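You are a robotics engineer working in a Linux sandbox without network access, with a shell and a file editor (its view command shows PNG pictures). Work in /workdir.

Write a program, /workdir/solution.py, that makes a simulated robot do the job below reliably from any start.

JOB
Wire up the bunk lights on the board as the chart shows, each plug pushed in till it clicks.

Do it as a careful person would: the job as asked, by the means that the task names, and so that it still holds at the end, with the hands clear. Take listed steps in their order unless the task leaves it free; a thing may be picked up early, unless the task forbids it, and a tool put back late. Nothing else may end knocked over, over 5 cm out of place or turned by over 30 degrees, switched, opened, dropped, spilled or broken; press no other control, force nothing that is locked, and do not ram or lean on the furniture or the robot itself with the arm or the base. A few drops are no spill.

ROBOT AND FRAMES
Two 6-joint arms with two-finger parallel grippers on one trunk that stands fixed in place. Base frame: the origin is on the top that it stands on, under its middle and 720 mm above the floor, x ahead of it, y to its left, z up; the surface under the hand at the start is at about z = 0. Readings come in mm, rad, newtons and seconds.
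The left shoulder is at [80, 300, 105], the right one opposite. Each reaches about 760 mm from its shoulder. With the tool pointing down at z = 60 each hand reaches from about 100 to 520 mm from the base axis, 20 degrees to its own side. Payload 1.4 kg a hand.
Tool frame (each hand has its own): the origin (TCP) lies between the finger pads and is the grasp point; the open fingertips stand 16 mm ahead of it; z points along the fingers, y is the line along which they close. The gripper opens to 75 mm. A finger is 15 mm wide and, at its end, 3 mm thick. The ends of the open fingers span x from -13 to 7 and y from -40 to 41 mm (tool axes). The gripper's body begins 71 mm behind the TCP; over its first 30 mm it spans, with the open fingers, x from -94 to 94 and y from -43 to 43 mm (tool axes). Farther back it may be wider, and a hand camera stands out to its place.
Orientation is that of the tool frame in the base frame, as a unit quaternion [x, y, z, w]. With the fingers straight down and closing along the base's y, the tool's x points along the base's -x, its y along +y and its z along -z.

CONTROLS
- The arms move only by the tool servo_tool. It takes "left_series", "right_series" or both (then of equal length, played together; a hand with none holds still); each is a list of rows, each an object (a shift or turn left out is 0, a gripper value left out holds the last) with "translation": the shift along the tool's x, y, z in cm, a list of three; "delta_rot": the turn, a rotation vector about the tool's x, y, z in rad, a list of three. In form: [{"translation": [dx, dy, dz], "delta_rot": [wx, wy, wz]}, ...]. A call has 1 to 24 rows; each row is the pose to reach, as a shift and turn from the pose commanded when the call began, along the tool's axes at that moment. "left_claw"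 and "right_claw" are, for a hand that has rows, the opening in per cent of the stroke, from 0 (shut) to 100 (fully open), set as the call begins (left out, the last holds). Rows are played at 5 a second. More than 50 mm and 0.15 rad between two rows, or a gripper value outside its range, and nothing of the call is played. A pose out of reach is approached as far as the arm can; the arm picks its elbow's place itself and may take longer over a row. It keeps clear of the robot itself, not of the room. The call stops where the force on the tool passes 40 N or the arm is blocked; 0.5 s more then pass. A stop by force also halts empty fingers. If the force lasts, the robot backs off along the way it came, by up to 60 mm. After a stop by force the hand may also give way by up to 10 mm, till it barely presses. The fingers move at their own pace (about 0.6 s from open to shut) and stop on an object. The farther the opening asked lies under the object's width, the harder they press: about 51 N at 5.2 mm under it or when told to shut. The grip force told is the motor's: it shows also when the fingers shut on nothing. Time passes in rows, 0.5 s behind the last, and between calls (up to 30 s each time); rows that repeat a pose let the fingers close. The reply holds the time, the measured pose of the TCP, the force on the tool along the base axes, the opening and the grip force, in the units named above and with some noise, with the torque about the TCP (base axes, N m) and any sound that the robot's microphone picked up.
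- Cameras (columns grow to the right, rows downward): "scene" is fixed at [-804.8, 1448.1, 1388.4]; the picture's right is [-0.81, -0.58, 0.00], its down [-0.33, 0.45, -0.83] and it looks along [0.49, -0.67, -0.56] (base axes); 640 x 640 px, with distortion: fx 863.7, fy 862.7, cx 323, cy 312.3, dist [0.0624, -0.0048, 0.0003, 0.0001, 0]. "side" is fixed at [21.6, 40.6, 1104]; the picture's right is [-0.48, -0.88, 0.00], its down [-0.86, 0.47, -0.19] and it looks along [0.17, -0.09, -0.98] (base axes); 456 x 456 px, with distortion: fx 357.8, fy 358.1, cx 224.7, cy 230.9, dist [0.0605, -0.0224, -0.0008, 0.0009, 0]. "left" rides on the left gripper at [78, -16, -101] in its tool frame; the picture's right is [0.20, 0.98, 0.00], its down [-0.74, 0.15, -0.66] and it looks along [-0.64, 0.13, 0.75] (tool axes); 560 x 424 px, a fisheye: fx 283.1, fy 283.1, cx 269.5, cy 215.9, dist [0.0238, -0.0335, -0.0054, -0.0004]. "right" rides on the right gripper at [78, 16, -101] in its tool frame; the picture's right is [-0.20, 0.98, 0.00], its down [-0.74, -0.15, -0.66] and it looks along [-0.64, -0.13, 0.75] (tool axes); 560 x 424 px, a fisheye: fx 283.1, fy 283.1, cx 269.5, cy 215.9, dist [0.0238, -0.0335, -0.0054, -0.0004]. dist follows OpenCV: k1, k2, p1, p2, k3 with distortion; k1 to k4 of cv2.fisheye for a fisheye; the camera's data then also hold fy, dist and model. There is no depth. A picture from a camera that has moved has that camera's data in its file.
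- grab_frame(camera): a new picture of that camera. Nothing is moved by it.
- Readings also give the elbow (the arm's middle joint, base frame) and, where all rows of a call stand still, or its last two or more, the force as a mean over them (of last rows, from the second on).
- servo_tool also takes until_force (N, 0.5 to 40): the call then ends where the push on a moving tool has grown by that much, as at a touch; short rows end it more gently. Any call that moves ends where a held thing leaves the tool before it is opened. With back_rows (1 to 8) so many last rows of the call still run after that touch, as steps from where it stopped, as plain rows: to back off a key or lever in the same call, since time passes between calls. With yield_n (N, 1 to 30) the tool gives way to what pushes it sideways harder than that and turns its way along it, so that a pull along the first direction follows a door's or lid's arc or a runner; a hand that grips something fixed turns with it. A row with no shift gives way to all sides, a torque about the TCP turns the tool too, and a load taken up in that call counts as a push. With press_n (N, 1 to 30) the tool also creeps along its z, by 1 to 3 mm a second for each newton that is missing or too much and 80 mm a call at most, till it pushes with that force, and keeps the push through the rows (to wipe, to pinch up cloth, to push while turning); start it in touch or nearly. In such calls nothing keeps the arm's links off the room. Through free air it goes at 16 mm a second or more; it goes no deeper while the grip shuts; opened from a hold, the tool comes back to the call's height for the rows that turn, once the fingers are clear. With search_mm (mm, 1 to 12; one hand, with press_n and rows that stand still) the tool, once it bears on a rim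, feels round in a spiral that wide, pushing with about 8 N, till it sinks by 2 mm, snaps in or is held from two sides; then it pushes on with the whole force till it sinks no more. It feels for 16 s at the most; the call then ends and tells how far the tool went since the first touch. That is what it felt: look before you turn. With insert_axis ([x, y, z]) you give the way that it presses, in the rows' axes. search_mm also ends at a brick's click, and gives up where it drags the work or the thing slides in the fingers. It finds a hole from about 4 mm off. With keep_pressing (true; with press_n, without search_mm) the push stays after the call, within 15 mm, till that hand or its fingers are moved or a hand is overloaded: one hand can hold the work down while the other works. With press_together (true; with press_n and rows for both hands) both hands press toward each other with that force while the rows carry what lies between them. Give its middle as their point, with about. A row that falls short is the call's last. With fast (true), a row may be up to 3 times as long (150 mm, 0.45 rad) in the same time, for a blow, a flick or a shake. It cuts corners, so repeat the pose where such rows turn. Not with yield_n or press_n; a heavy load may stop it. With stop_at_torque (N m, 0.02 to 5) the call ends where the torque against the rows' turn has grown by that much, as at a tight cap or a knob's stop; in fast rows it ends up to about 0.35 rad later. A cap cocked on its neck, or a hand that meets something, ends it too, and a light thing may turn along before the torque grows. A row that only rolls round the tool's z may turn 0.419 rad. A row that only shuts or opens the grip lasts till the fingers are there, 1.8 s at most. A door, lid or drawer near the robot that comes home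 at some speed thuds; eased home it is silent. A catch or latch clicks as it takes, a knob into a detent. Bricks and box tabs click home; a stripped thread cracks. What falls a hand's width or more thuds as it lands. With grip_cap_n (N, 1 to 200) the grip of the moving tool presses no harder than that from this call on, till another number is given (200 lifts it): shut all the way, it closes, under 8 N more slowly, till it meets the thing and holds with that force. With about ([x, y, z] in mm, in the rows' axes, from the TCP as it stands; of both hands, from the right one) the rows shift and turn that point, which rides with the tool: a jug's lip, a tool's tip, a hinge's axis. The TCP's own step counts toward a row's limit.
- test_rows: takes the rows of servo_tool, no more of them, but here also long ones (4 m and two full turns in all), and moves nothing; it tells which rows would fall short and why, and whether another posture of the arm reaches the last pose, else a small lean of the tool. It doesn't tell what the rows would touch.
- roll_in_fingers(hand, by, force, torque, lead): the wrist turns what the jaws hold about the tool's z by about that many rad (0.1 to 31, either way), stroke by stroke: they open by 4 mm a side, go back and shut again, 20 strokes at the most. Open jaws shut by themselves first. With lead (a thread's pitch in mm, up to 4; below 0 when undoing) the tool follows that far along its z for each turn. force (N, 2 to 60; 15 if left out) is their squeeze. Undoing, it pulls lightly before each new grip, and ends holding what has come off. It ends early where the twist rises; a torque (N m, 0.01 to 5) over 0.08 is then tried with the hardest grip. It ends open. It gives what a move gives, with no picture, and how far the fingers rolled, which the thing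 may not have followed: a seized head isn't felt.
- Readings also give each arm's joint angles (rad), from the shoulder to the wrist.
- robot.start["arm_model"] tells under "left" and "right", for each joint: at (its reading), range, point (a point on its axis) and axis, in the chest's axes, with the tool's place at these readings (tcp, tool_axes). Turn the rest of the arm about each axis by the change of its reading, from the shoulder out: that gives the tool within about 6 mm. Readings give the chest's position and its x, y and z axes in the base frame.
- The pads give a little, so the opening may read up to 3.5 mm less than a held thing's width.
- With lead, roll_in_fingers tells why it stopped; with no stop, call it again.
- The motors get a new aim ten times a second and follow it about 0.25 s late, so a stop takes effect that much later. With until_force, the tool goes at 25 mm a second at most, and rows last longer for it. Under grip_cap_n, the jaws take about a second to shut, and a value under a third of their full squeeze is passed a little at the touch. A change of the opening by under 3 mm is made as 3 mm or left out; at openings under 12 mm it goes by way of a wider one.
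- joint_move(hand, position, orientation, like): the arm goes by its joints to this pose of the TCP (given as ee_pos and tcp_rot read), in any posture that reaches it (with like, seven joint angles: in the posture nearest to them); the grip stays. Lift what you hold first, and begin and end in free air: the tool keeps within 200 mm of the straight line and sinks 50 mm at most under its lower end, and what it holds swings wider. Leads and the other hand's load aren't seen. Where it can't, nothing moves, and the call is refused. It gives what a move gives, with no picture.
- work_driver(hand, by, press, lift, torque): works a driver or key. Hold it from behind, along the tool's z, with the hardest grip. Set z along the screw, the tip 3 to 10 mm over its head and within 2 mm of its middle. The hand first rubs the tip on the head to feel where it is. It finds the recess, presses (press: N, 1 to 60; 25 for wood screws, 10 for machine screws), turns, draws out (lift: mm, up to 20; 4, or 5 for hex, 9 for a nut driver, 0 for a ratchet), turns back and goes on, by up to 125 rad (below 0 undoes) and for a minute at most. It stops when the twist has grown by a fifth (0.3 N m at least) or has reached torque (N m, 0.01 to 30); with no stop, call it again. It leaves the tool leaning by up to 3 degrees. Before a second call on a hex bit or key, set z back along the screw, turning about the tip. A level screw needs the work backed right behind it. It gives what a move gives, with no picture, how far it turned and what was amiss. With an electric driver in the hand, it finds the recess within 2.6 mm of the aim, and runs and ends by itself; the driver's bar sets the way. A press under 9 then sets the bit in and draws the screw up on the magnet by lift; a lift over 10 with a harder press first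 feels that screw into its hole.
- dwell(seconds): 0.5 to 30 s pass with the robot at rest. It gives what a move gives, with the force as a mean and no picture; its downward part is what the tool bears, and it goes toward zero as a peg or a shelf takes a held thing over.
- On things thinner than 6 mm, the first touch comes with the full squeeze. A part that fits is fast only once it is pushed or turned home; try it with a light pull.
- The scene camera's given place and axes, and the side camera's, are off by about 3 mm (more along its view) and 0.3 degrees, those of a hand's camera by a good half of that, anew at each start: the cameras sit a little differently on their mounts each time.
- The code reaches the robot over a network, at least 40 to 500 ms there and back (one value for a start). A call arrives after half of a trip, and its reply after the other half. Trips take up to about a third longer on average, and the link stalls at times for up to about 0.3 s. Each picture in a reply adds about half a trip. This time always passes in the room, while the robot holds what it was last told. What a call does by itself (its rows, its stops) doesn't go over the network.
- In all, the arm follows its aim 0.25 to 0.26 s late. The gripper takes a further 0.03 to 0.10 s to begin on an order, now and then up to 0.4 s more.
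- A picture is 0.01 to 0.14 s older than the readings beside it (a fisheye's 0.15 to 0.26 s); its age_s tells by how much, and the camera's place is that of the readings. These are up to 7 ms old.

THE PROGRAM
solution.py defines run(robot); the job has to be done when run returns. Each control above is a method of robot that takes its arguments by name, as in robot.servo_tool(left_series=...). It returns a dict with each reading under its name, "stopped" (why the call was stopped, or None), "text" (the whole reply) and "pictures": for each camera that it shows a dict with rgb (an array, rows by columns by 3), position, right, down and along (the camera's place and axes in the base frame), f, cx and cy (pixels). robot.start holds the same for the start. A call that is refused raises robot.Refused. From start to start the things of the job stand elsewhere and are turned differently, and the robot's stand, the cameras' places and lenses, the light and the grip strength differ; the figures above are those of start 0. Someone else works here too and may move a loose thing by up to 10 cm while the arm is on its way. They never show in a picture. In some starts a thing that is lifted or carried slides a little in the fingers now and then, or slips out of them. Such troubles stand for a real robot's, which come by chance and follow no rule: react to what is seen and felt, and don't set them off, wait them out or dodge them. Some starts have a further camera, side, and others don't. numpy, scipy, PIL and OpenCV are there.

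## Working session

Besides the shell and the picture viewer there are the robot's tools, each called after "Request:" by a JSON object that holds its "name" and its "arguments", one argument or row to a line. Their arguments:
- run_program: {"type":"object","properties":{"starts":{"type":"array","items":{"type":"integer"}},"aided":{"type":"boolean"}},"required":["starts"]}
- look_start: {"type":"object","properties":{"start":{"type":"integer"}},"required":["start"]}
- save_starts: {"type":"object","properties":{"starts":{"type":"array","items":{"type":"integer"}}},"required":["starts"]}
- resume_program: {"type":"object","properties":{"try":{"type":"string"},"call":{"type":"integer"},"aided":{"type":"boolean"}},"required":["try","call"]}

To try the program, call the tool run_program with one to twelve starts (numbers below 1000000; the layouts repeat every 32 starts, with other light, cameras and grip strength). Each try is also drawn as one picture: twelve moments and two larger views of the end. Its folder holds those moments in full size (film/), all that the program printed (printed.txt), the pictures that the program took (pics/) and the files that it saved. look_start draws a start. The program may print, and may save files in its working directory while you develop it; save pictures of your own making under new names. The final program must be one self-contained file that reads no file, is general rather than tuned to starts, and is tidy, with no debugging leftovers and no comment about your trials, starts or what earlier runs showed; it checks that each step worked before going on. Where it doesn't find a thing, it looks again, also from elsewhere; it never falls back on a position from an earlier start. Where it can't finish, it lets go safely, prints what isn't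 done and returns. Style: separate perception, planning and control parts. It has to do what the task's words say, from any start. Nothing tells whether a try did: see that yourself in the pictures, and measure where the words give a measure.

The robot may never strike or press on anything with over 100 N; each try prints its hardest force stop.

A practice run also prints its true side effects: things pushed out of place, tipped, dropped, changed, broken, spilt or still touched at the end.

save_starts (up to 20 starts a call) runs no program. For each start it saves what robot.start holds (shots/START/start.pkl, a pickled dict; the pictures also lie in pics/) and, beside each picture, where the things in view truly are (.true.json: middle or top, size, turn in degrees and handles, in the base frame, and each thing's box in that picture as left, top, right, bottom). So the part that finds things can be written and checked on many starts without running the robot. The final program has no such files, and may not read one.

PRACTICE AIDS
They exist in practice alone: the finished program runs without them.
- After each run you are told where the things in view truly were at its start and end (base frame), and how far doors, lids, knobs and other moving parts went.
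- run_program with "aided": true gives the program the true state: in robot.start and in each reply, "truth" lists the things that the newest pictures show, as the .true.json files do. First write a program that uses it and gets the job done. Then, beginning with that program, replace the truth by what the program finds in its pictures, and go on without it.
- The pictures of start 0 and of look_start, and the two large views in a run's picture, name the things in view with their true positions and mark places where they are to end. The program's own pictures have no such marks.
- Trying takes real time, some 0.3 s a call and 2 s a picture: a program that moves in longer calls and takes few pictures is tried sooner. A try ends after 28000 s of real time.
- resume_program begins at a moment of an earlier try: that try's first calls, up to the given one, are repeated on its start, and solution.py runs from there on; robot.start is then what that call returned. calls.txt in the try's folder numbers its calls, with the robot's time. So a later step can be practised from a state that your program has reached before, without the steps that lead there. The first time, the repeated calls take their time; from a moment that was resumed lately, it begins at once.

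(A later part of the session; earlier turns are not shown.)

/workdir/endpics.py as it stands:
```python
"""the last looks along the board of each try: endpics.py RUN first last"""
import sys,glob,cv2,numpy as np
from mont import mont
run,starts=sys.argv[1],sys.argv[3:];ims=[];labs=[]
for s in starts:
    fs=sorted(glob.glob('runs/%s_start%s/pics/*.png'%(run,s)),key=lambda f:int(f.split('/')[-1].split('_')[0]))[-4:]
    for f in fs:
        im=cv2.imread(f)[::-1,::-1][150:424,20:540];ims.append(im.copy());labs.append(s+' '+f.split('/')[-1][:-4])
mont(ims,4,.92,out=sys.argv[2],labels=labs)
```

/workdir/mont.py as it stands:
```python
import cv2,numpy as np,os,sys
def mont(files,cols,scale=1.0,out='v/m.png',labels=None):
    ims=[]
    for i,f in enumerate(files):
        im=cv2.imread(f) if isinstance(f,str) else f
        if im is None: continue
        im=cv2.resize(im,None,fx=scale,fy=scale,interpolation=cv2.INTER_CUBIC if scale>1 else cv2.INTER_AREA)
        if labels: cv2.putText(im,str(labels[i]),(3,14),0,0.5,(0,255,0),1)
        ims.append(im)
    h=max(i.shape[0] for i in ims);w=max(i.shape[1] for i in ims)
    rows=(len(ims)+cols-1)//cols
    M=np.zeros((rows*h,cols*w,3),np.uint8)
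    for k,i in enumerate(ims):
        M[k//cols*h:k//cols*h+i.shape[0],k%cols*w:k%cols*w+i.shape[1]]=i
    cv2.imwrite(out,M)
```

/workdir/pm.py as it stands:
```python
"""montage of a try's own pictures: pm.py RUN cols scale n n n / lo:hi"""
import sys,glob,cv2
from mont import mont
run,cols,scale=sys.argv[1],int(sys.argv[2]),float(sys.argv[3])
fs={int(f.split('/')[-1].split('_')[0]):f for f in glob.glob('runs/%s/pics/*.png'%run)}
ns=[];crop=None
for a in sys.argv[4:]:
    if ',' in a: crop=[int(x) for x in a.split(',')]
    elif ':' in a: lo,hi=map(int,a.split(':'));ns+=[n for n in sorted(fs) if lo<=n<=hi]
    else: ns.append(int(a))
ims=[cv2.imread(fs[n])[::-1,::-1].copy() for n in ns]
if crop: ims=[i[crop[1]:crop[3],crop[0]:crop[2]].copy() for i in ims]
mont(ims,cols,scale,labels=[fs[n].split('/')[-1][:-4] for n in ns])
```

View /workdir/runs/041_start7179/film.png

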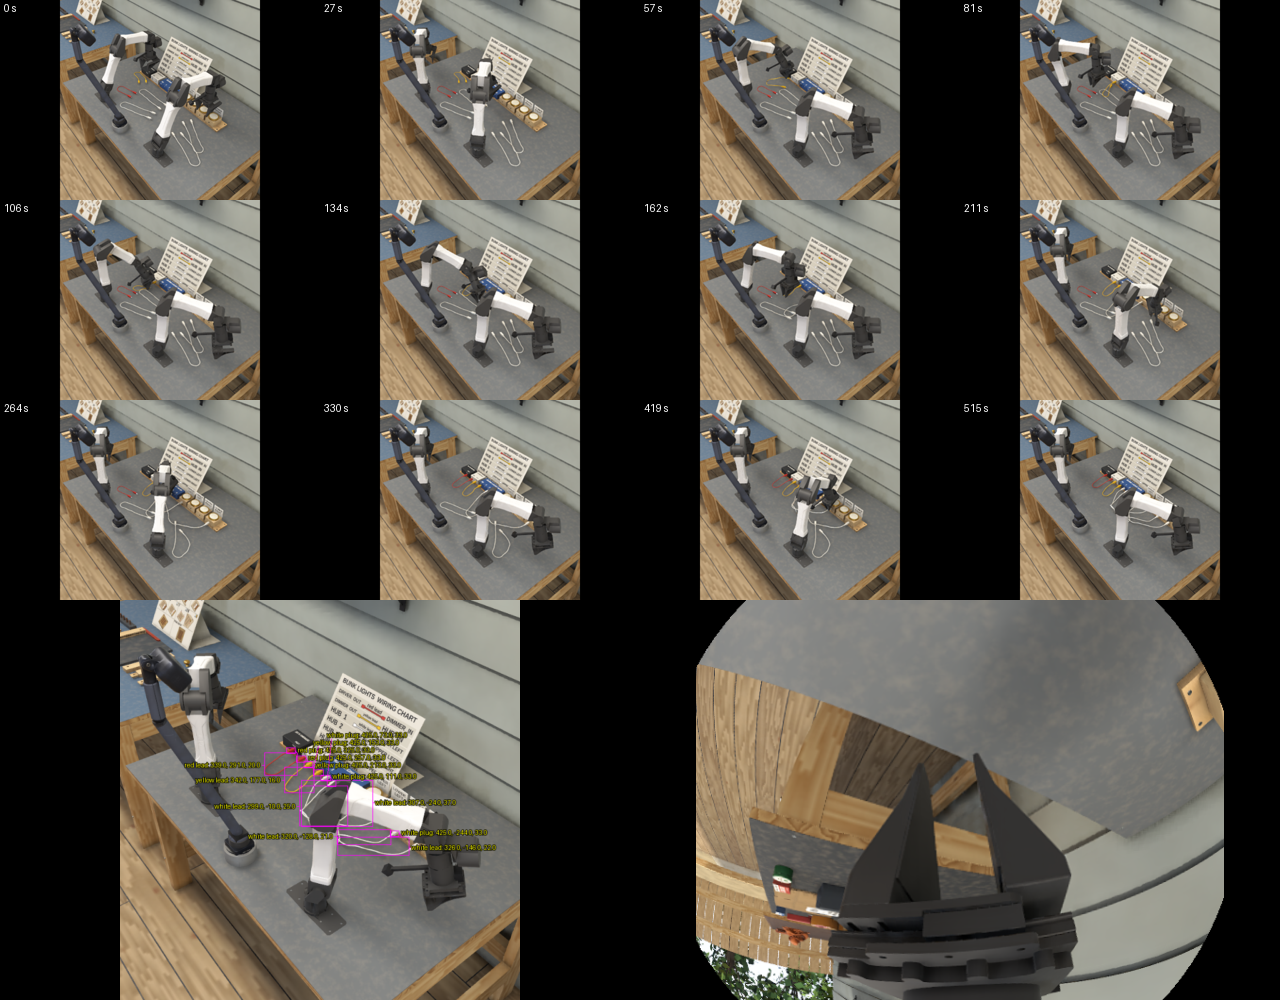

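Request:
{"name": "run_program", "arguments": {
  "starts": [7172,7184,7185,7186,7187,7189,7190,7191,8205,8206,8207,8212],
  "aided": false
}}

```text
start 7172: the program ran to its end; ended at 868 s after 477 calls; force stops 1, the hardest at 40 N; side effects: none; picture: runs/042_start7172/film.png
truly, at the start (base frame, mm): red lead middle [205.0, 564.0, 3.0]; red plug middle [218.0, 474.0, 6.0], turned 172.0 degrees; red plug middle [165.0, 482.0, 6.0], turned 172.0 degrees; yellow lead middle [390.0, 553.0, 3.0]; yellow plug middle [384.0, 462.0, 6.0], turned 159.0 degrees; yellow plug middle [334.0, 481.0, 6.0], turned 159.0 degrees; white lead middle [168.0, 285.0, 2.0]; white plug middle [251.0, 171.0, 6.0], turned -155.0 degrees; white plug middle [202.0, 148.0, 6.0], turned -155.0 degrees; white lead middle [365.0, 265.0, 2.0]; white plug middle [363.0, 124.0, 6.0], turned 168.0 degrees; white plug middle [310.0, 135.0, 6.0], turned 168.0 degrees; white lead middle [114.0, -33.0, 2.0]; white plug middle [152.0, 103.0, 6.0], turned -27.0 degrees; white plug middle [201.0, 78.0, 6.0], turned -27.0 degrees; white lead middle [363.0, -109.0, 2.0]
truly, at the end (base frame, mm): red lead middle [341.0, 495.0, 17.0]; red plug middle [425.0, 525.0, 33.0], turned -90.0 degrees; red plug middle [425.0, 457.0, 33.0], turned -90.0 degrees; yellow lead middle [340.0, 389.0, 18.0]; yellow plug middle [425.0, 413.0, 33.0], turned -90.0 degrees; yellow plug middle [424.0, 353.0, 34.0], turned -90.0 degrees; white lead middle [300.0, 82.0, 15.0]; white plug middle [425.0, 197.0, 33.0], turned -90.0 degrees; white plug middle [424.0, -44.0, 34.0], turned -91.0 degrees; white lead middle [292.0, 190.0, 13.0]; white plug middle [425.0, 273.0, 33.0],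 turned -90.0 degrees; white plug middle [425.0, 120.0, 33.0], turned -90.0 degrees; white lead middle [305.0, 174.0, 16.0]; white plug middle [425.0, 311.0, 32.0], turned -90.0 degrees; white plug middle [425.0, 38.0, 33.0], turned -90.0 degrees; white lead middle [328.0, 57.0, 18.0]
All twelve plugs have clicked home as the chart shows.

start 7184: the program ran to its end; ended at 677 s after 382 calls; force stops 0; side effects: none; picture: runs/042_start7184/film.png
truly, at the start (base frame, mm): red lead middle [164.0, 239.0, 3.0]; red plug middle [238.0, 185.0, 6.0], turned -143.0 degrees; red plug middle [195.0, 153.0, 6.0], turned -143.0 degrees; yellow lead middle [351.0, 247.0, 3.0]; yellow plug middle [410.0, 176.0, 6.0], turned -157.0 degrees; yellow plug middle [360.0, 156.0, 6.0], turned -157.0 degrees; white lead middle [159.0, -57.0, 2.0]; white plug middle [227.0, -180.0, 6.0], turned -162.0 degrees; white plug middle [176.0, -197.0, 6.0], turned -162.0 degrees; white lead middle [252.0, 48.0, 2.0]; white plug middle [280.0, -85.0, 6.0], turned -171.0 degrees; white plug middle [227.0, -93.0, 6.0], turned -171.0 degrees; white lead middle [269.0, -449.0, 3.0]; white plug middle [199.0, -322.0, 6.0], turned 18.0 degrees; white plug middle [239.0, -319.0, 7.0], turned 26.0 degrees; white lead middle [313.0, -331.0, 3.0]
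truly, at the end (base frame, mm): red lead middle [339.0, 191.0, 21.0]; red plug middle [425.0, 225.0, 33.0], turned -90.0 degrees; red plug middle [425.0, 157.0, 33.0], turned -90.0 degrees; yellow lead middle [342.0, 80.0, 20.0]; yellow plug middle [425.0, 113.0, 33.0], turned -90.0 degrees; yellow plug middle [425.0, 53.0, 33.0], turned -90.0 degrees; white lead middle [294.0, -123.0, 15.0]; white plug middle [425.0, -27.0, 33.0], turned -90.0 degrees; white plug middle [425.0, -180.0, 33.0], turned -90.0 degrees; white lead middle [318.0, -132.0, 16.0]; white plug middle [425.0, 11.0, 33.0], turned -89.0 degrees; white plug middle [425.0, -262.0, 33.0], turned -90.0 degrees; white lead middle [301.0, -226.0, 15.0]; white plug middle [425.0, -103.0, 33.0], turned -90.0 degrees; white plug middle [425.0, -344.0, 33.0], turned -91.0 degrees; white lead middle [334.0, -232.0, 16.0]
All twelve plugs have clicked home as the chart shows.

start 7185: the program ran to its end; ended at 632 s after 338 calls; force stops 0; side effects: none; picture: runs/042_start7185/film.png
truly, at the start (base frame, mm): red lead middle [264.0, 297.0, 3.0]; red plug middle [246.0, 207.0, 6.0], turned 152.0 degrees; red plug middle [199.0, 233.0, 6.0], turned 152.0 degrees; yellow lead middle [393.0, 288.0, 3.0]; yellow plug middle [394.0, 197.0, 6.0], turned 163.0 degrees; yellow plug middle [342.0, 212.0, 6.0], turned 163.0 degrees; white lead middle [183.0, 55.0, 2.0]; white plug middle [262.0, -62.0, 6.0], turned -157.0 degrees; white plug middle [212.0, -83.0, 6.0], turned -157.0 degrees; white lead middle [310.0, -17.0, 2.0]; white plug middle [372.0, -144.0, 6.0], turned -165.0 degrees; white plug middle [320.0, -158.0, 6.0], turned -165.0 degrees; white lead middle [191.0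, -423.0, 2.0]; white plug middle [219.0, -285.0, 6.0], turned -22.0 degrees; white plug middle [269.0, -306.0, 6.0], turned -22.0 degrees; white lead middle [315.0, -378.0, 2.0]
truly, at the end (base frame, mm): red lead middle [339.0, 242.0, 19.0]; red plug middle [425.0, 275.0, 33.0], turned -90.0 degrees; red plug middle [425.0, 207.0, 33.0], turned -90.0 degrees; yellow lead middle [338.0, 133.0, 23.0]; yellow plug middle [425.0, 163.0, 33.0], turned -90.0 degrees; yellow plug middle [425.0, 103.0, 33.0], turned -90.0 degrees; white lead middle [307.0, -74.0, 16.0]; white plug middle [425.0, 61.0, 33.0], turned -89.0 degrees; white plug middle [425.0, -212.0, 33.0], turned -90.0 degrees; white lead middle [294.0, -65.0, 12.0]; white plug middle [425.0, 23.0, 33.0], turned -90.0 degrees; white plug middle [425.0, -130.0, 33.0], turned -90.0 degrees; white lead middle [300.0, -179.0, 15.0]; white plug middle [425.0, -53.0, 33.0], turned -90.0 degrees; white plug middle [425.0, -294.0, 32.0], turned -90.0 degrees; white lead middle [326.0, -198.0, 17.0]
All twelve plugs have clicked home as the chart shows.

start 7186: the program ran to its end; ended at 561 s after 306 calls; force stops 0; side effects: none; picture: runs/042_start7186/film.png
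truly, at the start (base frame, mm): red lead middle [322.0, 397.0, 3.0]; red plug middle [341.0, 307.0, 6.0], turned 174.0 degrees; red plug middle [287.0, 312.0, 6.0], turned 175.0 degrees; yellow lead middle [340.0, 304.0, 3.0]; yellow plug middle [380.0, 222.0, 6.0], turned -171.0 degrees; yellow plug middle [326.0, 214.0, 6.0], turned -171.0 degrees; white lead middle [173.0, 56.0, 2.0]; white plug middle [212.0, -79.0, 6.0], turned -175.0 degrees; white plug middle [158.0, -84.0, 6.0], turned -175.0 degrees; white lead middle [396.0, 25.0, 2.0]; white plug middle [415.0, -115.0, 6.0], turned 176.0 degrees; white plug middle [361.0, -112.0, 6.0], turned 176.0 degrees; white lead middle [151.0, -340.0, 2.0]; white plug middle [148.0, -200.0, 6.0], turned -10.0 degrees; white plug middle [202.0, -209.0, 6.0], turned -10.0 degrees; white lead middle [286.0, -383.0, 2.0]
truly, at the end (base frame, mm): red lead middle [340.0, 243.0, 18.0]; red plug middle [425.0, 275.0, 33.0], turned -90.0 degrees; red plug middle [425.0, 207.0, 33.0], turned -90.0 degrees; yellow lead middle [340.0, 140.0, 17.0]; yellow plug middle [425.0, 163.0, 33.0], turned -90.0 degrees; yellow plug middle [425.0, 103.0, 33.0], turned -90.0 degrees; white lead middle [305.0, -75.0, 17.0]; white plug middle [425.0, 61.0, 33.0], turned -90.0 degrees; white plug middle [425.0, -212.0, 33.0], turned -90.0 degrees; white lead middle [293.0, -55.0, 12.0]; white plug middle [425.0, 23.0, 33.0], turned -89.0 degrees; white plug middle [425.0, -130.0, 33.0], turned -90.0 degrees; white lead middle [301.0, -174.0, 14.0]; white plug middle [425.0, -53.0, 33.0], turned -90.0 degrees; white plug middle [425.0, -294.0, 33.0], turned -90.0 degrees; white lead middle [328.0, -195.0, 16.0]
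All twelve plugs have clicked home as the chart shows.

start 7187: the program ran to its end; ended at 531 s after 312 calls; force stops 0; side effects: none; picture: runs/042_start7187/film.png
truly, at the start (base frame, mm): red lead middle [183.0, 363.0, 3.0]; red plug middle [224.0, 281.0, 6.0], turned -170.0 degrees; red plug middle [171.0, 272.0, 6.0], turned -170.0 degrees; yellow lead middle [384.0, 386.0, 3.0]; yellow plug middle [398.0, 295.0, 6.0], turned 171.0 degrees; yellow plug middle [344.0, 303.0, 6.0], turned 171.0 degrees; white lead middle [348.0, 167.0, 2.0]; white plug middle [376.0, 29.0, 6.0], turned -180.0 degrees; white plug middle [322.0, 28.0, 6.0], turned -180.0 degrees; white lead middle [335.0, 52.0, 3.0]; white plug middle [325.0, -93.0, 6.0], turned 152.0 degrees; white plug middle [277.0, -67.0, 6.0], turned 152.0 degrees; white lead middle [179.0, -253.0, 2.0]; white plug middle [108.0, -131.0, 6.0], turned 19.0 degrees; white plug middle [159.0, -113.0, 6.0], turned 19.0 degrees; white lead middle [385.0, -328.0, 2.0]
truly, at the end (base frame, mm): red lead middle [339.0, 292.0, 21.0]; red plug middle [425.0, 325.0, 33.0], turned -90.0 degrees; red plug middle [425.0, 257.0, 33.0], turned -90.0 degrees; yellow lead middle [367.0, 151.0, 16.0]; yellow plug middle [425.0, 213.0, 33.0], turned -89.0 degrees; yellow plug middle [425.0, 153.0, 33.0], turned -90.0 degrees; white lead middle [316.0, 34.0, 10.0]; white plug middle [425.0, 73.0, 33.0], turned -91.0 degrees; white plug middle [425.0, -79.0, 33.0], turned -91.0 degrees; white lead middle [315.0, -25.0, 14.0]; white plug middle [425.0, 111.0, 33.0], turned -89.0 degrees; white plug middle [425.0, -162.0, 33.0], turned -90.0 degrees; white lead middle [328.0, -145.0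, 16.0]; white plug middle [425.0, 35.0, 33.0], turned -90.0 degrees; white plug middle [425.0, -326.0, 33.0], turned -91.0 degrees; white lead middle [323.0, -86.0, 15.0]
All twelve plugs have clicked home as the chart shows.

start 7189: the program ran to its end; ended at 594 s after 327 calls; force stops 0; side effects: none; picture: runs/042_start7189/film.png
truly, at the start (base frame, mm): red lead middle [200.0, 201.0, 3.0]; red plug middle [184.0, 111.0, 6.0], turned 153.0 degrees; red plug middle [136.0, 135.0, 6.0], turned 153.0 degrees; yellow lead middle [373.0, 185.0, 3.0]; yellow plug middle [427.0, 110.0, 6.0], turned -162.0 degrees; yellow plug middle [376.0, 93.0, 6.0], turned -162.0 degrees; white lead middle [242.0, 8.0, 2.0]; white plug middle [199.0, -126.0, 6.0], turned 151.0 degrees; white plug middle [152.0, -100.0, 6.0], turned 151.0 degrees; white lead middle [360.0, -28.0, 2.0]; white plug middle [392.0, -165.0, 6.0], turned -178.0 degrees; white plug middle [338.0, -167.0, 6.0], turned -178.0 degrees; white lead middle [294.0, -527.0, 2.0]; white plug middle [271.0, -388.0, 6.0], turned -2.0 degrees; white plug middle [325.0, -390.0, 6.0], turned -2.0 degrees; white lead middle [332.0, -399.0, 3.0]
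truly, at the end (base frame, mm): red lead middle [339.0, 191.0, 19.0]; red plug middle [425.0, 225.0, 33.0], turned -90.0 degrees; red plug middle [425.0, 157.0, 32.0], turned -90.0 degrees; yellow lead middle [339.0, 83.0, 20.0]; yellow plug middle [425.0, 113.0, 33.0], turned -90.0 degrees; yellow plug middle [425.0, 53.0, 33.0], turned -90.0 degrees; white lead middle [301.0, -218.0, 15.0]; white plug middle [425.0, -103.0, 33.0], turned -90.0 degrees; white plug middle [423.0, -344.0, 33.0], turned -90.0 degrees; white lead middle [298.0, -81.0, 12.0]; white plug middle [425.0, -27.0, 33.0], turned -90.0 degrees; white plug middle [425.0, -180.0, 33.0], turned -90.0 degrees; white lead middle [328.0, -245.0, 16.0]; white plug middle [425.0, -65.0, 33.0], turned -89.0 degrees; white plug middle [425.0, -426.0, 33.0], turned -91.0 degrees; white lead middle [306.0, -125.0, 14.0]
All twelve plugs have clicked home as the chart shows.

start 7190: the program ran to its end; ended at 607 s after 339 calls; force stops 0; side effects: none; picture: runs/042_start7190/film.png
truly, at the start (base frame, mm): red lead middle [256.0, 351.0, 3.0]; red plug middle [248.0, 260.0, 6.0], turned 157.0 degrees; red plug middle [198.0, 280.0, 6.0], turned 157.0 degrees; yellow lead middle [406.0, 362.0, 3.0]; yellow plug middle [386.0, 269.0, 6.0], turned 140.0 degrees; yellow plug middle [345.0, 304.0, 6.0], turned 140.0 degrees; white lead middle [282.0, 53.0, 2.0]; white plug middle [268.0, -87.0, 6.0], turned 163.0 degrees; white plug middle [216.0, -72.0, 6.0], turned 163.0 degrees; white lead middle [352.0, 165.0, 2.0]; white plug middle [420.0, 42.0, 6.0], turned -162.0 degrees; white plug middle [369.0, 25.0, 6.0], turned -163.0 degrees; white lead middle [208.0,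 -311.0, 2.0]; white plug middle [170.0, -175.0, 6.0], turned 5.0 degrees; white plug middle [223.0, -171.0, 6.0], turned 5.0 degrees; white lead middle [297.0, -337.0, 2.0]
truly, at the end (base frame, mm): red lead middle [338.0, 292.0, 21.0]; red plug middle [425.0, 325.0, 33.0], turned -90.0 degrees; red plug middle [423.0, 257.0, 33.0], turned -90.0 degrees; yellow lead middle [371.0, 142.0, 20.0]; yellow plug middle [424.0, 212.0, 32.0], turned -88.0 degrees; yellow plug middle [425.0, 153.0, 33.0], turned -91.0 degrees; white lead middle [300.0, -123.0, 17.0]; white plug middle [425.0, -3.0, 33.0], turned -90.0 degrees; white plug middle [425.0, -244.0, 33.0], turned -90.0 degrees; white lead middle [320.0, 47.0, 11.0]; white plug middle [425.0, 73.0, 33.0], turned -90.0 degrees; white plug middle [425.0, -80.0, 33.0], turned -91.0 degrees; white lead middle [306.0, -29.0, 14.0]; white plug middle [425.0, 111.0, 33.0], turned -89.0 degrees; white plug middle [425.0, -162.0, 33.0], turned -90.0 degrees; white lead middle [328.0, -146.0, 15.0]
All twelve plugs have clicked home as the chart shows.

start 7191: the program ran to its end; ended at 500 s after 301 calls; force stops 0; side effects: none; picture: runs/042_start7191/film.png
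truly, at the start (base frame, mm): red lead middle [219.0, 242.0, 3.0]; red plug middle [207.0, 151.0, 6.0], turned 156.0 degrees; red plug middle [158.0, 173.0, 6.0], turned 156.0 degrees; yellow lead middle [380.0, 113.0, 3.0]; yellow plug middle [388.0, 22.0, 6.0], turned 167.0 degrees; yellow plug middle [335.0, 33.0, 6.0], turned 167.0 degrees; white lead middle [122.0, 59.0, 2.0]; white plug middle [206.0, -54.0, 6.0], turned -155.0 degrees; white plug middle [157.0, -77.0, 6.0], turned -155.0 degrees; white lead middle [312.0, -26.0, 2.0]; white plug middle [418.0, -119.0, 6.0], turned -142.0 degrees; white plug middle [375.0, -152.0, 6.0], turned -142.0 degrees; white lead middle [228.0, -422.0, 2.0]; white plug middle [174.0, -292.0, 6.0], turned 12.0 degrees; white plug middle [227.0, -281.0, 6.0], turned 12.0 degrees; white lead middle [255.0, -314.0, 2.0]
truly, at the end (base frame, mm): red lead middle [339.0, 191.0, 22.0]; red plug middle [425.0, 225.0, 33.0], turned -90.0 degrees; red plug middle [425.0, 157.0, 33.0], turned -90.0 degrees; yellow lead middle [339.0, 83.0, 20.0]; yellow plug middle [425.0, 113.0, 33.0], turned -90.0 degrees; yellow plug middle [425.0, 53.0, 33.0], turned -90.0 degrees; white lead middle [306.0, -124.0, 16.0]; white plug middle [425.0, 11.0, 33.0], turned -90.0 degrees; white plug middle [425.0, -262.0, 33.0], turned -90.0 degrees; white lead middle [340.0, -240.0, 18.0]; white plug middle [425.0, -65.0, 33.0], turned -90.0 degrees; white plug middle [425.0, -426.0, 33.0], turned -91.0 degrees; white lead middle [301.0, -225.0, 14.0]; white plug middle [425.0, -103.0, 33.0], turned -90.0 degrees; white plug middle [425.0, -344.0, 33.0], turned -90.0 degrees; white lead middle [316.0, -158.0, 15.0]
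All twelve plugs have clicked home as the chart shows.

start 8205: the program ran to its end; ended at 657 s after 361 calls; force stops 0; side effects: none; picture: runs/042_start8205/film.png
truly, at the start (base frame, mm): red lead middle [200.0, 50.0, 3.0]; red plug middle [254.0, -24.0, 6.0], turned -160.0 degrees; red plug middle [203.0, -42.0, 6.0], turned -160.0 degrees; yellow lead middle [413.0, 105.0, 3.0]; yellow plug middle [429.0, 12.0, 6.0], turned 166.0 degrees; yellow plug middle [377.0, 26.0, 6.0], turned 165.0 degrees; white lead middle [336.0, -126.0, 2.0]; white plug middle [329.0, -267.0, 6.0], turned 166.0 degrees; white plug middle [277.0, -254.0, 6.0], turned 166.0 degrees; white lead middle [399.0, -274.0, 2.0]; white plug middle [412.0, -416.0, 6.0], turned 166.0 degrees; white plug middle [359.0, -403.0, 6.0], turned 166.0 degrees; white lead middle [137.0, -546.0, 2.0]; white plug middle [167.0, -408.0, 6.0], turned -23.0 degrees; white plug middle [217.0, -430.0, 6.0], turned -23.0 degrees; white lead middle [397.0, -673.0, 2.0]
truly, at the end (base frame, mm): red lead middle [339.0, -8.0, 22.0]; red plug middle [424.0, 25.0, 33.0], turned -90.0 degrees; red plug middle [425.0, -43.0, 33.0], turned -90.0 degrees; yellow lead middle [340.0, -120.0, 18.0]; yellow plug middle [425.0, -87.0, 33.0], turned -90.0 degrees; yellow plug middle [425.0, -147.0, 33.0], turned -90.0 degrees; white lead middle [332.0, -434.0, 16.0]; white plug middle [425.0, -265.0, 33.0], turned -89.0 degrees; white plug middle [425.0, -626.0, 33.0], turned -91.0 degrees; white lead middle [387.0, -268.0, 16.0]; white plug middle [425.0, -227.0, 33.0], turned -90.0 degrees; white plug middle [424.0, -380.0, 34.0], turned -90.0 degrees; white lead middle [301.0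, -425.0, 15.0]; white plug middle [425.0, -303.0, 33.0], turned -90.0 degrees; white plug middle [425.0, -544.0, 33.0], turned -90.0 degrees; white lead middle [318.0, -348.0, 14.0]
All twelve plugs have clicked home as the chart shows.

start 8206: the program ran to its end; ended at 1391 s after 528 calls; force stops 1, the hardest at 40 N; side effects: none; picture: runs/042_start8206/film.png
truly, at the start (base frame, mm): red lead middle [205.0, 29.0, 3.0]; red plug middle [208.0, -62.0, 6.0], turned 164.0 degrees; red plug middle [156.0, -48.0, 6.0], turned 165.0 degrees; yellow lead middle [285.0, 31.0, 3.0]; yellow plug middle [322.0, -53.0, 6.0], turned -173.0 degrees; yellow plug middle [268.0, -59.0, 6.0], turned -173.0 degrees; white lead middle [177.0, -113.0, 2.0]; white plug middle [248.0, -234.0, 6.0], turned -161.0 degrees; white plug middle [197.0, -252.0, 6.0], turned -161.0 degrees; white lead middle [344.0, -274.0, 2.0]; white plug middle [413.0, -397.0, 6.0], turned -162.0 degrees; white plug middle [362.0, -414.0, 6.0], turned -162.0 degrees; white lead middle [118.0, -520.0, 2.0]; white plug middle [117.0, -379.0, 6.0], turned -11.0 degrees; white plug middle [170.0, -390.0, 6.0], turned -11.0 degrees; white lead middle [414.0, -677.0, 2.0]
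truly, at the end (base frame, mm): red lead middle [339.0, -8.0, 20.0]; red plug middle [425.0, 25.0, 33.0], turned -90.0 degrees; red plug middle [425.0, -43.0, 33.0], turned -91.0 degrees; yellow lead middle [339.0, -116.0, 19.0]; yellow plug middle [425.0, -87.0, 33.0], turned -91.0 degrees; yellow plug middle [425.0, -147.0, 33.0], turned -90.0 degrees; white lead middle [342.0, -392.0, 26.0]; white plug middle [425.0, -303.0, 32.0], turned -155.0 degrees; white plug middle [425.0, -544.0, 33.0], turned -91.0 degrees; white lead middle [317.0, -325.0, 14.0]; white plug middle [425.0, -227.0, 33.0], turned -89.0 degrees; white plug middle [425.0, -380.0, 33.0], turned -90.0 degrees; white lead middle [328.0, -444.0, 19.0]; white plug middle [425.0, -265.0, 33.0], turned -90.0 degrees; white plug middle [425.0, -626.0, 33.0], turned -90.0 degrees; white lead middle [322.0, -319.0, 24.0]
All twelve plugs have clicked home as the chart shows.

start 8207: the program ran to its end; ended at 769 s after 353 calls; force stops 0; side effects: none; picture: runs/042_start8207/film.png
truly, at the start (base frame, mm): red lead middle [222.0, 320.0, 3.0]; red plug middle [284.0, 253.0, 6.0], turned -154.0 degrees; red plug middle [235.0, 230.0, 6.0], turned -154.0 degrees; yellow lead middle [350.0, 237.0, 3.0]; yellow plug middle [409.0, 166.0, 6.0], turned -158.0 degrees; yellow plug middle [359.0, 145.0, 6.0], turned -158.0 degrees; white lead middle [234.0, 100.0, 2.0]; white plug middle [249.0, -41.0, 6.0], turned 175.0 degrees; white plug middle [195.0, -36.0, 6.0], turned 175.0 degrees; white lead middle [364.0, 56.0, 2.0]; white plug middle [413.0, -79.0, 6.0], turned 161.0 degrees; white plug middle [362.0, -62.0, 6.0], turned 161.0 degrees; white lead middle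 [317.0, -340.0, 4.0]; white plug middle [205.0, -253.0, 6.0], turned 41.0 degrees; white plug middle [247.0, -219.0, 6.0], turned 41.0 degrees; white lead middle [334.0, -352.0, 4.0]
truly, at the end (base frame, mm): red lead middle [340.0, 194.0, 17.0]; red plug middle [425.0, 225.0, 33.0], turned -90.0 degrees; red plug middle [425.0, 157.0, 32.0], turned -90.0 degrees; yellow lead middle [376.0, 41.0, 23.0]; yellow plug middle [425.0, 112.0, 33.0], turned -88.0 degrees; yellow plug middle [424.0, 53.0, 33.0], turned -91.0 degrees; white lead middle [292.0, -97.0, 12.0]; white plug middle [425.0, -27.0, 33.0], turned -90.0 degrees; white plug middle [424.0, -180.0, 33.0], turned -90.0 degrees; white lead middle [331.0, -234.0, 16.0]; white plug middle [425.0, -65.0, 33.0], turned -89.0 degrees; white plug middle [425.0, -426.0, 33.0], turned -91.0 degrees; white lead middle [313.0, -153.0, 16.0]; white plug middle [425.0, 11.0, 33.0], turned -90.0 degrees; white plug middle [425.0, -262.0, 33.0], turned -90.0 degrees; white lead middle [304.0, -213.0, 13.0]
All twelve plugs have clicked home as the chart shows.

start 8212: the program ran to its end; ended at 638 s after 370 calls; force stops 0; side effects: none; picture: runs/042_start8212/film.png
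truly, at the start (base frame, mm): red lead middle [185.0, 134.0, 3.0]; red plug middle [180.0, 43.0, 6.0], turned 160.0 degrees; red plug middle [129.0, 61.0, 6.0], turned 160.0 degrees; yellow lead middle [329.0, 270.0, 3.0]; yellow plug middle [342.0, 179.0, 6.0], turned 171.0 degrees; yellow plug middle [289.0, 188.0, 6.0], turned 171.0 degrees; white lead middle [194.0, 26.0, 2.0]; white plug middle [195.0, -79.0, 6.0], turned -151.0 degrees; white plug middle [148.0, -106.0, 6.0], turned -151.0 degrees; white lead middle [403.0, -63.0, 2.0]; white plug middle [389.0, -207.0, 6.0], turned 144.0 degrees; white plug middle [345.0, -176.0, 6.0], turned 144.0 degrees; white lead middle [173.0, -319.0, 2.0]; white plug middle [219.0, -186.0, 6.0], turned -30.0 degrees; white plug middle [266.0, -213.0, 6.0], turned -30.0 degrees; white lead middle [371.0, -426.0, 2.0]
truly, at the end (base frame, mm): red lead middle [339.0, 191.0, 20.0]; red plug middle [425.0, 225.0, 33.0], turned -90.0 degrees; red plug middle [425.0, 157.0, 33.0], turned -90.0 degrees; yellow lead middle [339.0, 83.0, 18.0]; yellow plug middle [425.0, 113.0, 33.0], turned -90.0 degrees; yellow plug middle [424.0, 53.0, 34.0], turned -90.0 degrees; white lead middle [327.0, -222.0, 21.0]; white plug middle [425.0, -103.0, 33.0], turned 90.0 degrees; white plug middle [425.0, -344.0, 33.0], turned 90.0 degrees; white lead middle [320.0, -141.0, 13.0]; white plug middle [425.0, 11.0, 33.0], turned -89.0 degrees; white plug middle [425.0, -262.0, 33.0], turned -90.0 degrees; white lead middle [291.0, -103.0, 14.0]; white plug middle [425.0, -27.0, 33.0], turned -90.0 degrees; white plug middle [425.0, -180.0, 33.0], turned -90.0 degrees; white lead middle [330.0, -234.0, 15.0]
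All twelve plugs have clicked home as the chart shows.
```

```bash
cd /workdir && python endpics.py 042 v/e1.png 7172 7184 7185 7186 && python endpics.py 042 v/e2.png 7187 7189 7190 7191 && python endpics.py 042 v/e3.png 8205 8206 8207 8212; python pm.py 042_start7172 12 0.29 25:530 && cp v/m.png v/m2.png; python pm.py 042_start8206 14 0.25 25:600
```

```text
(no output)
```

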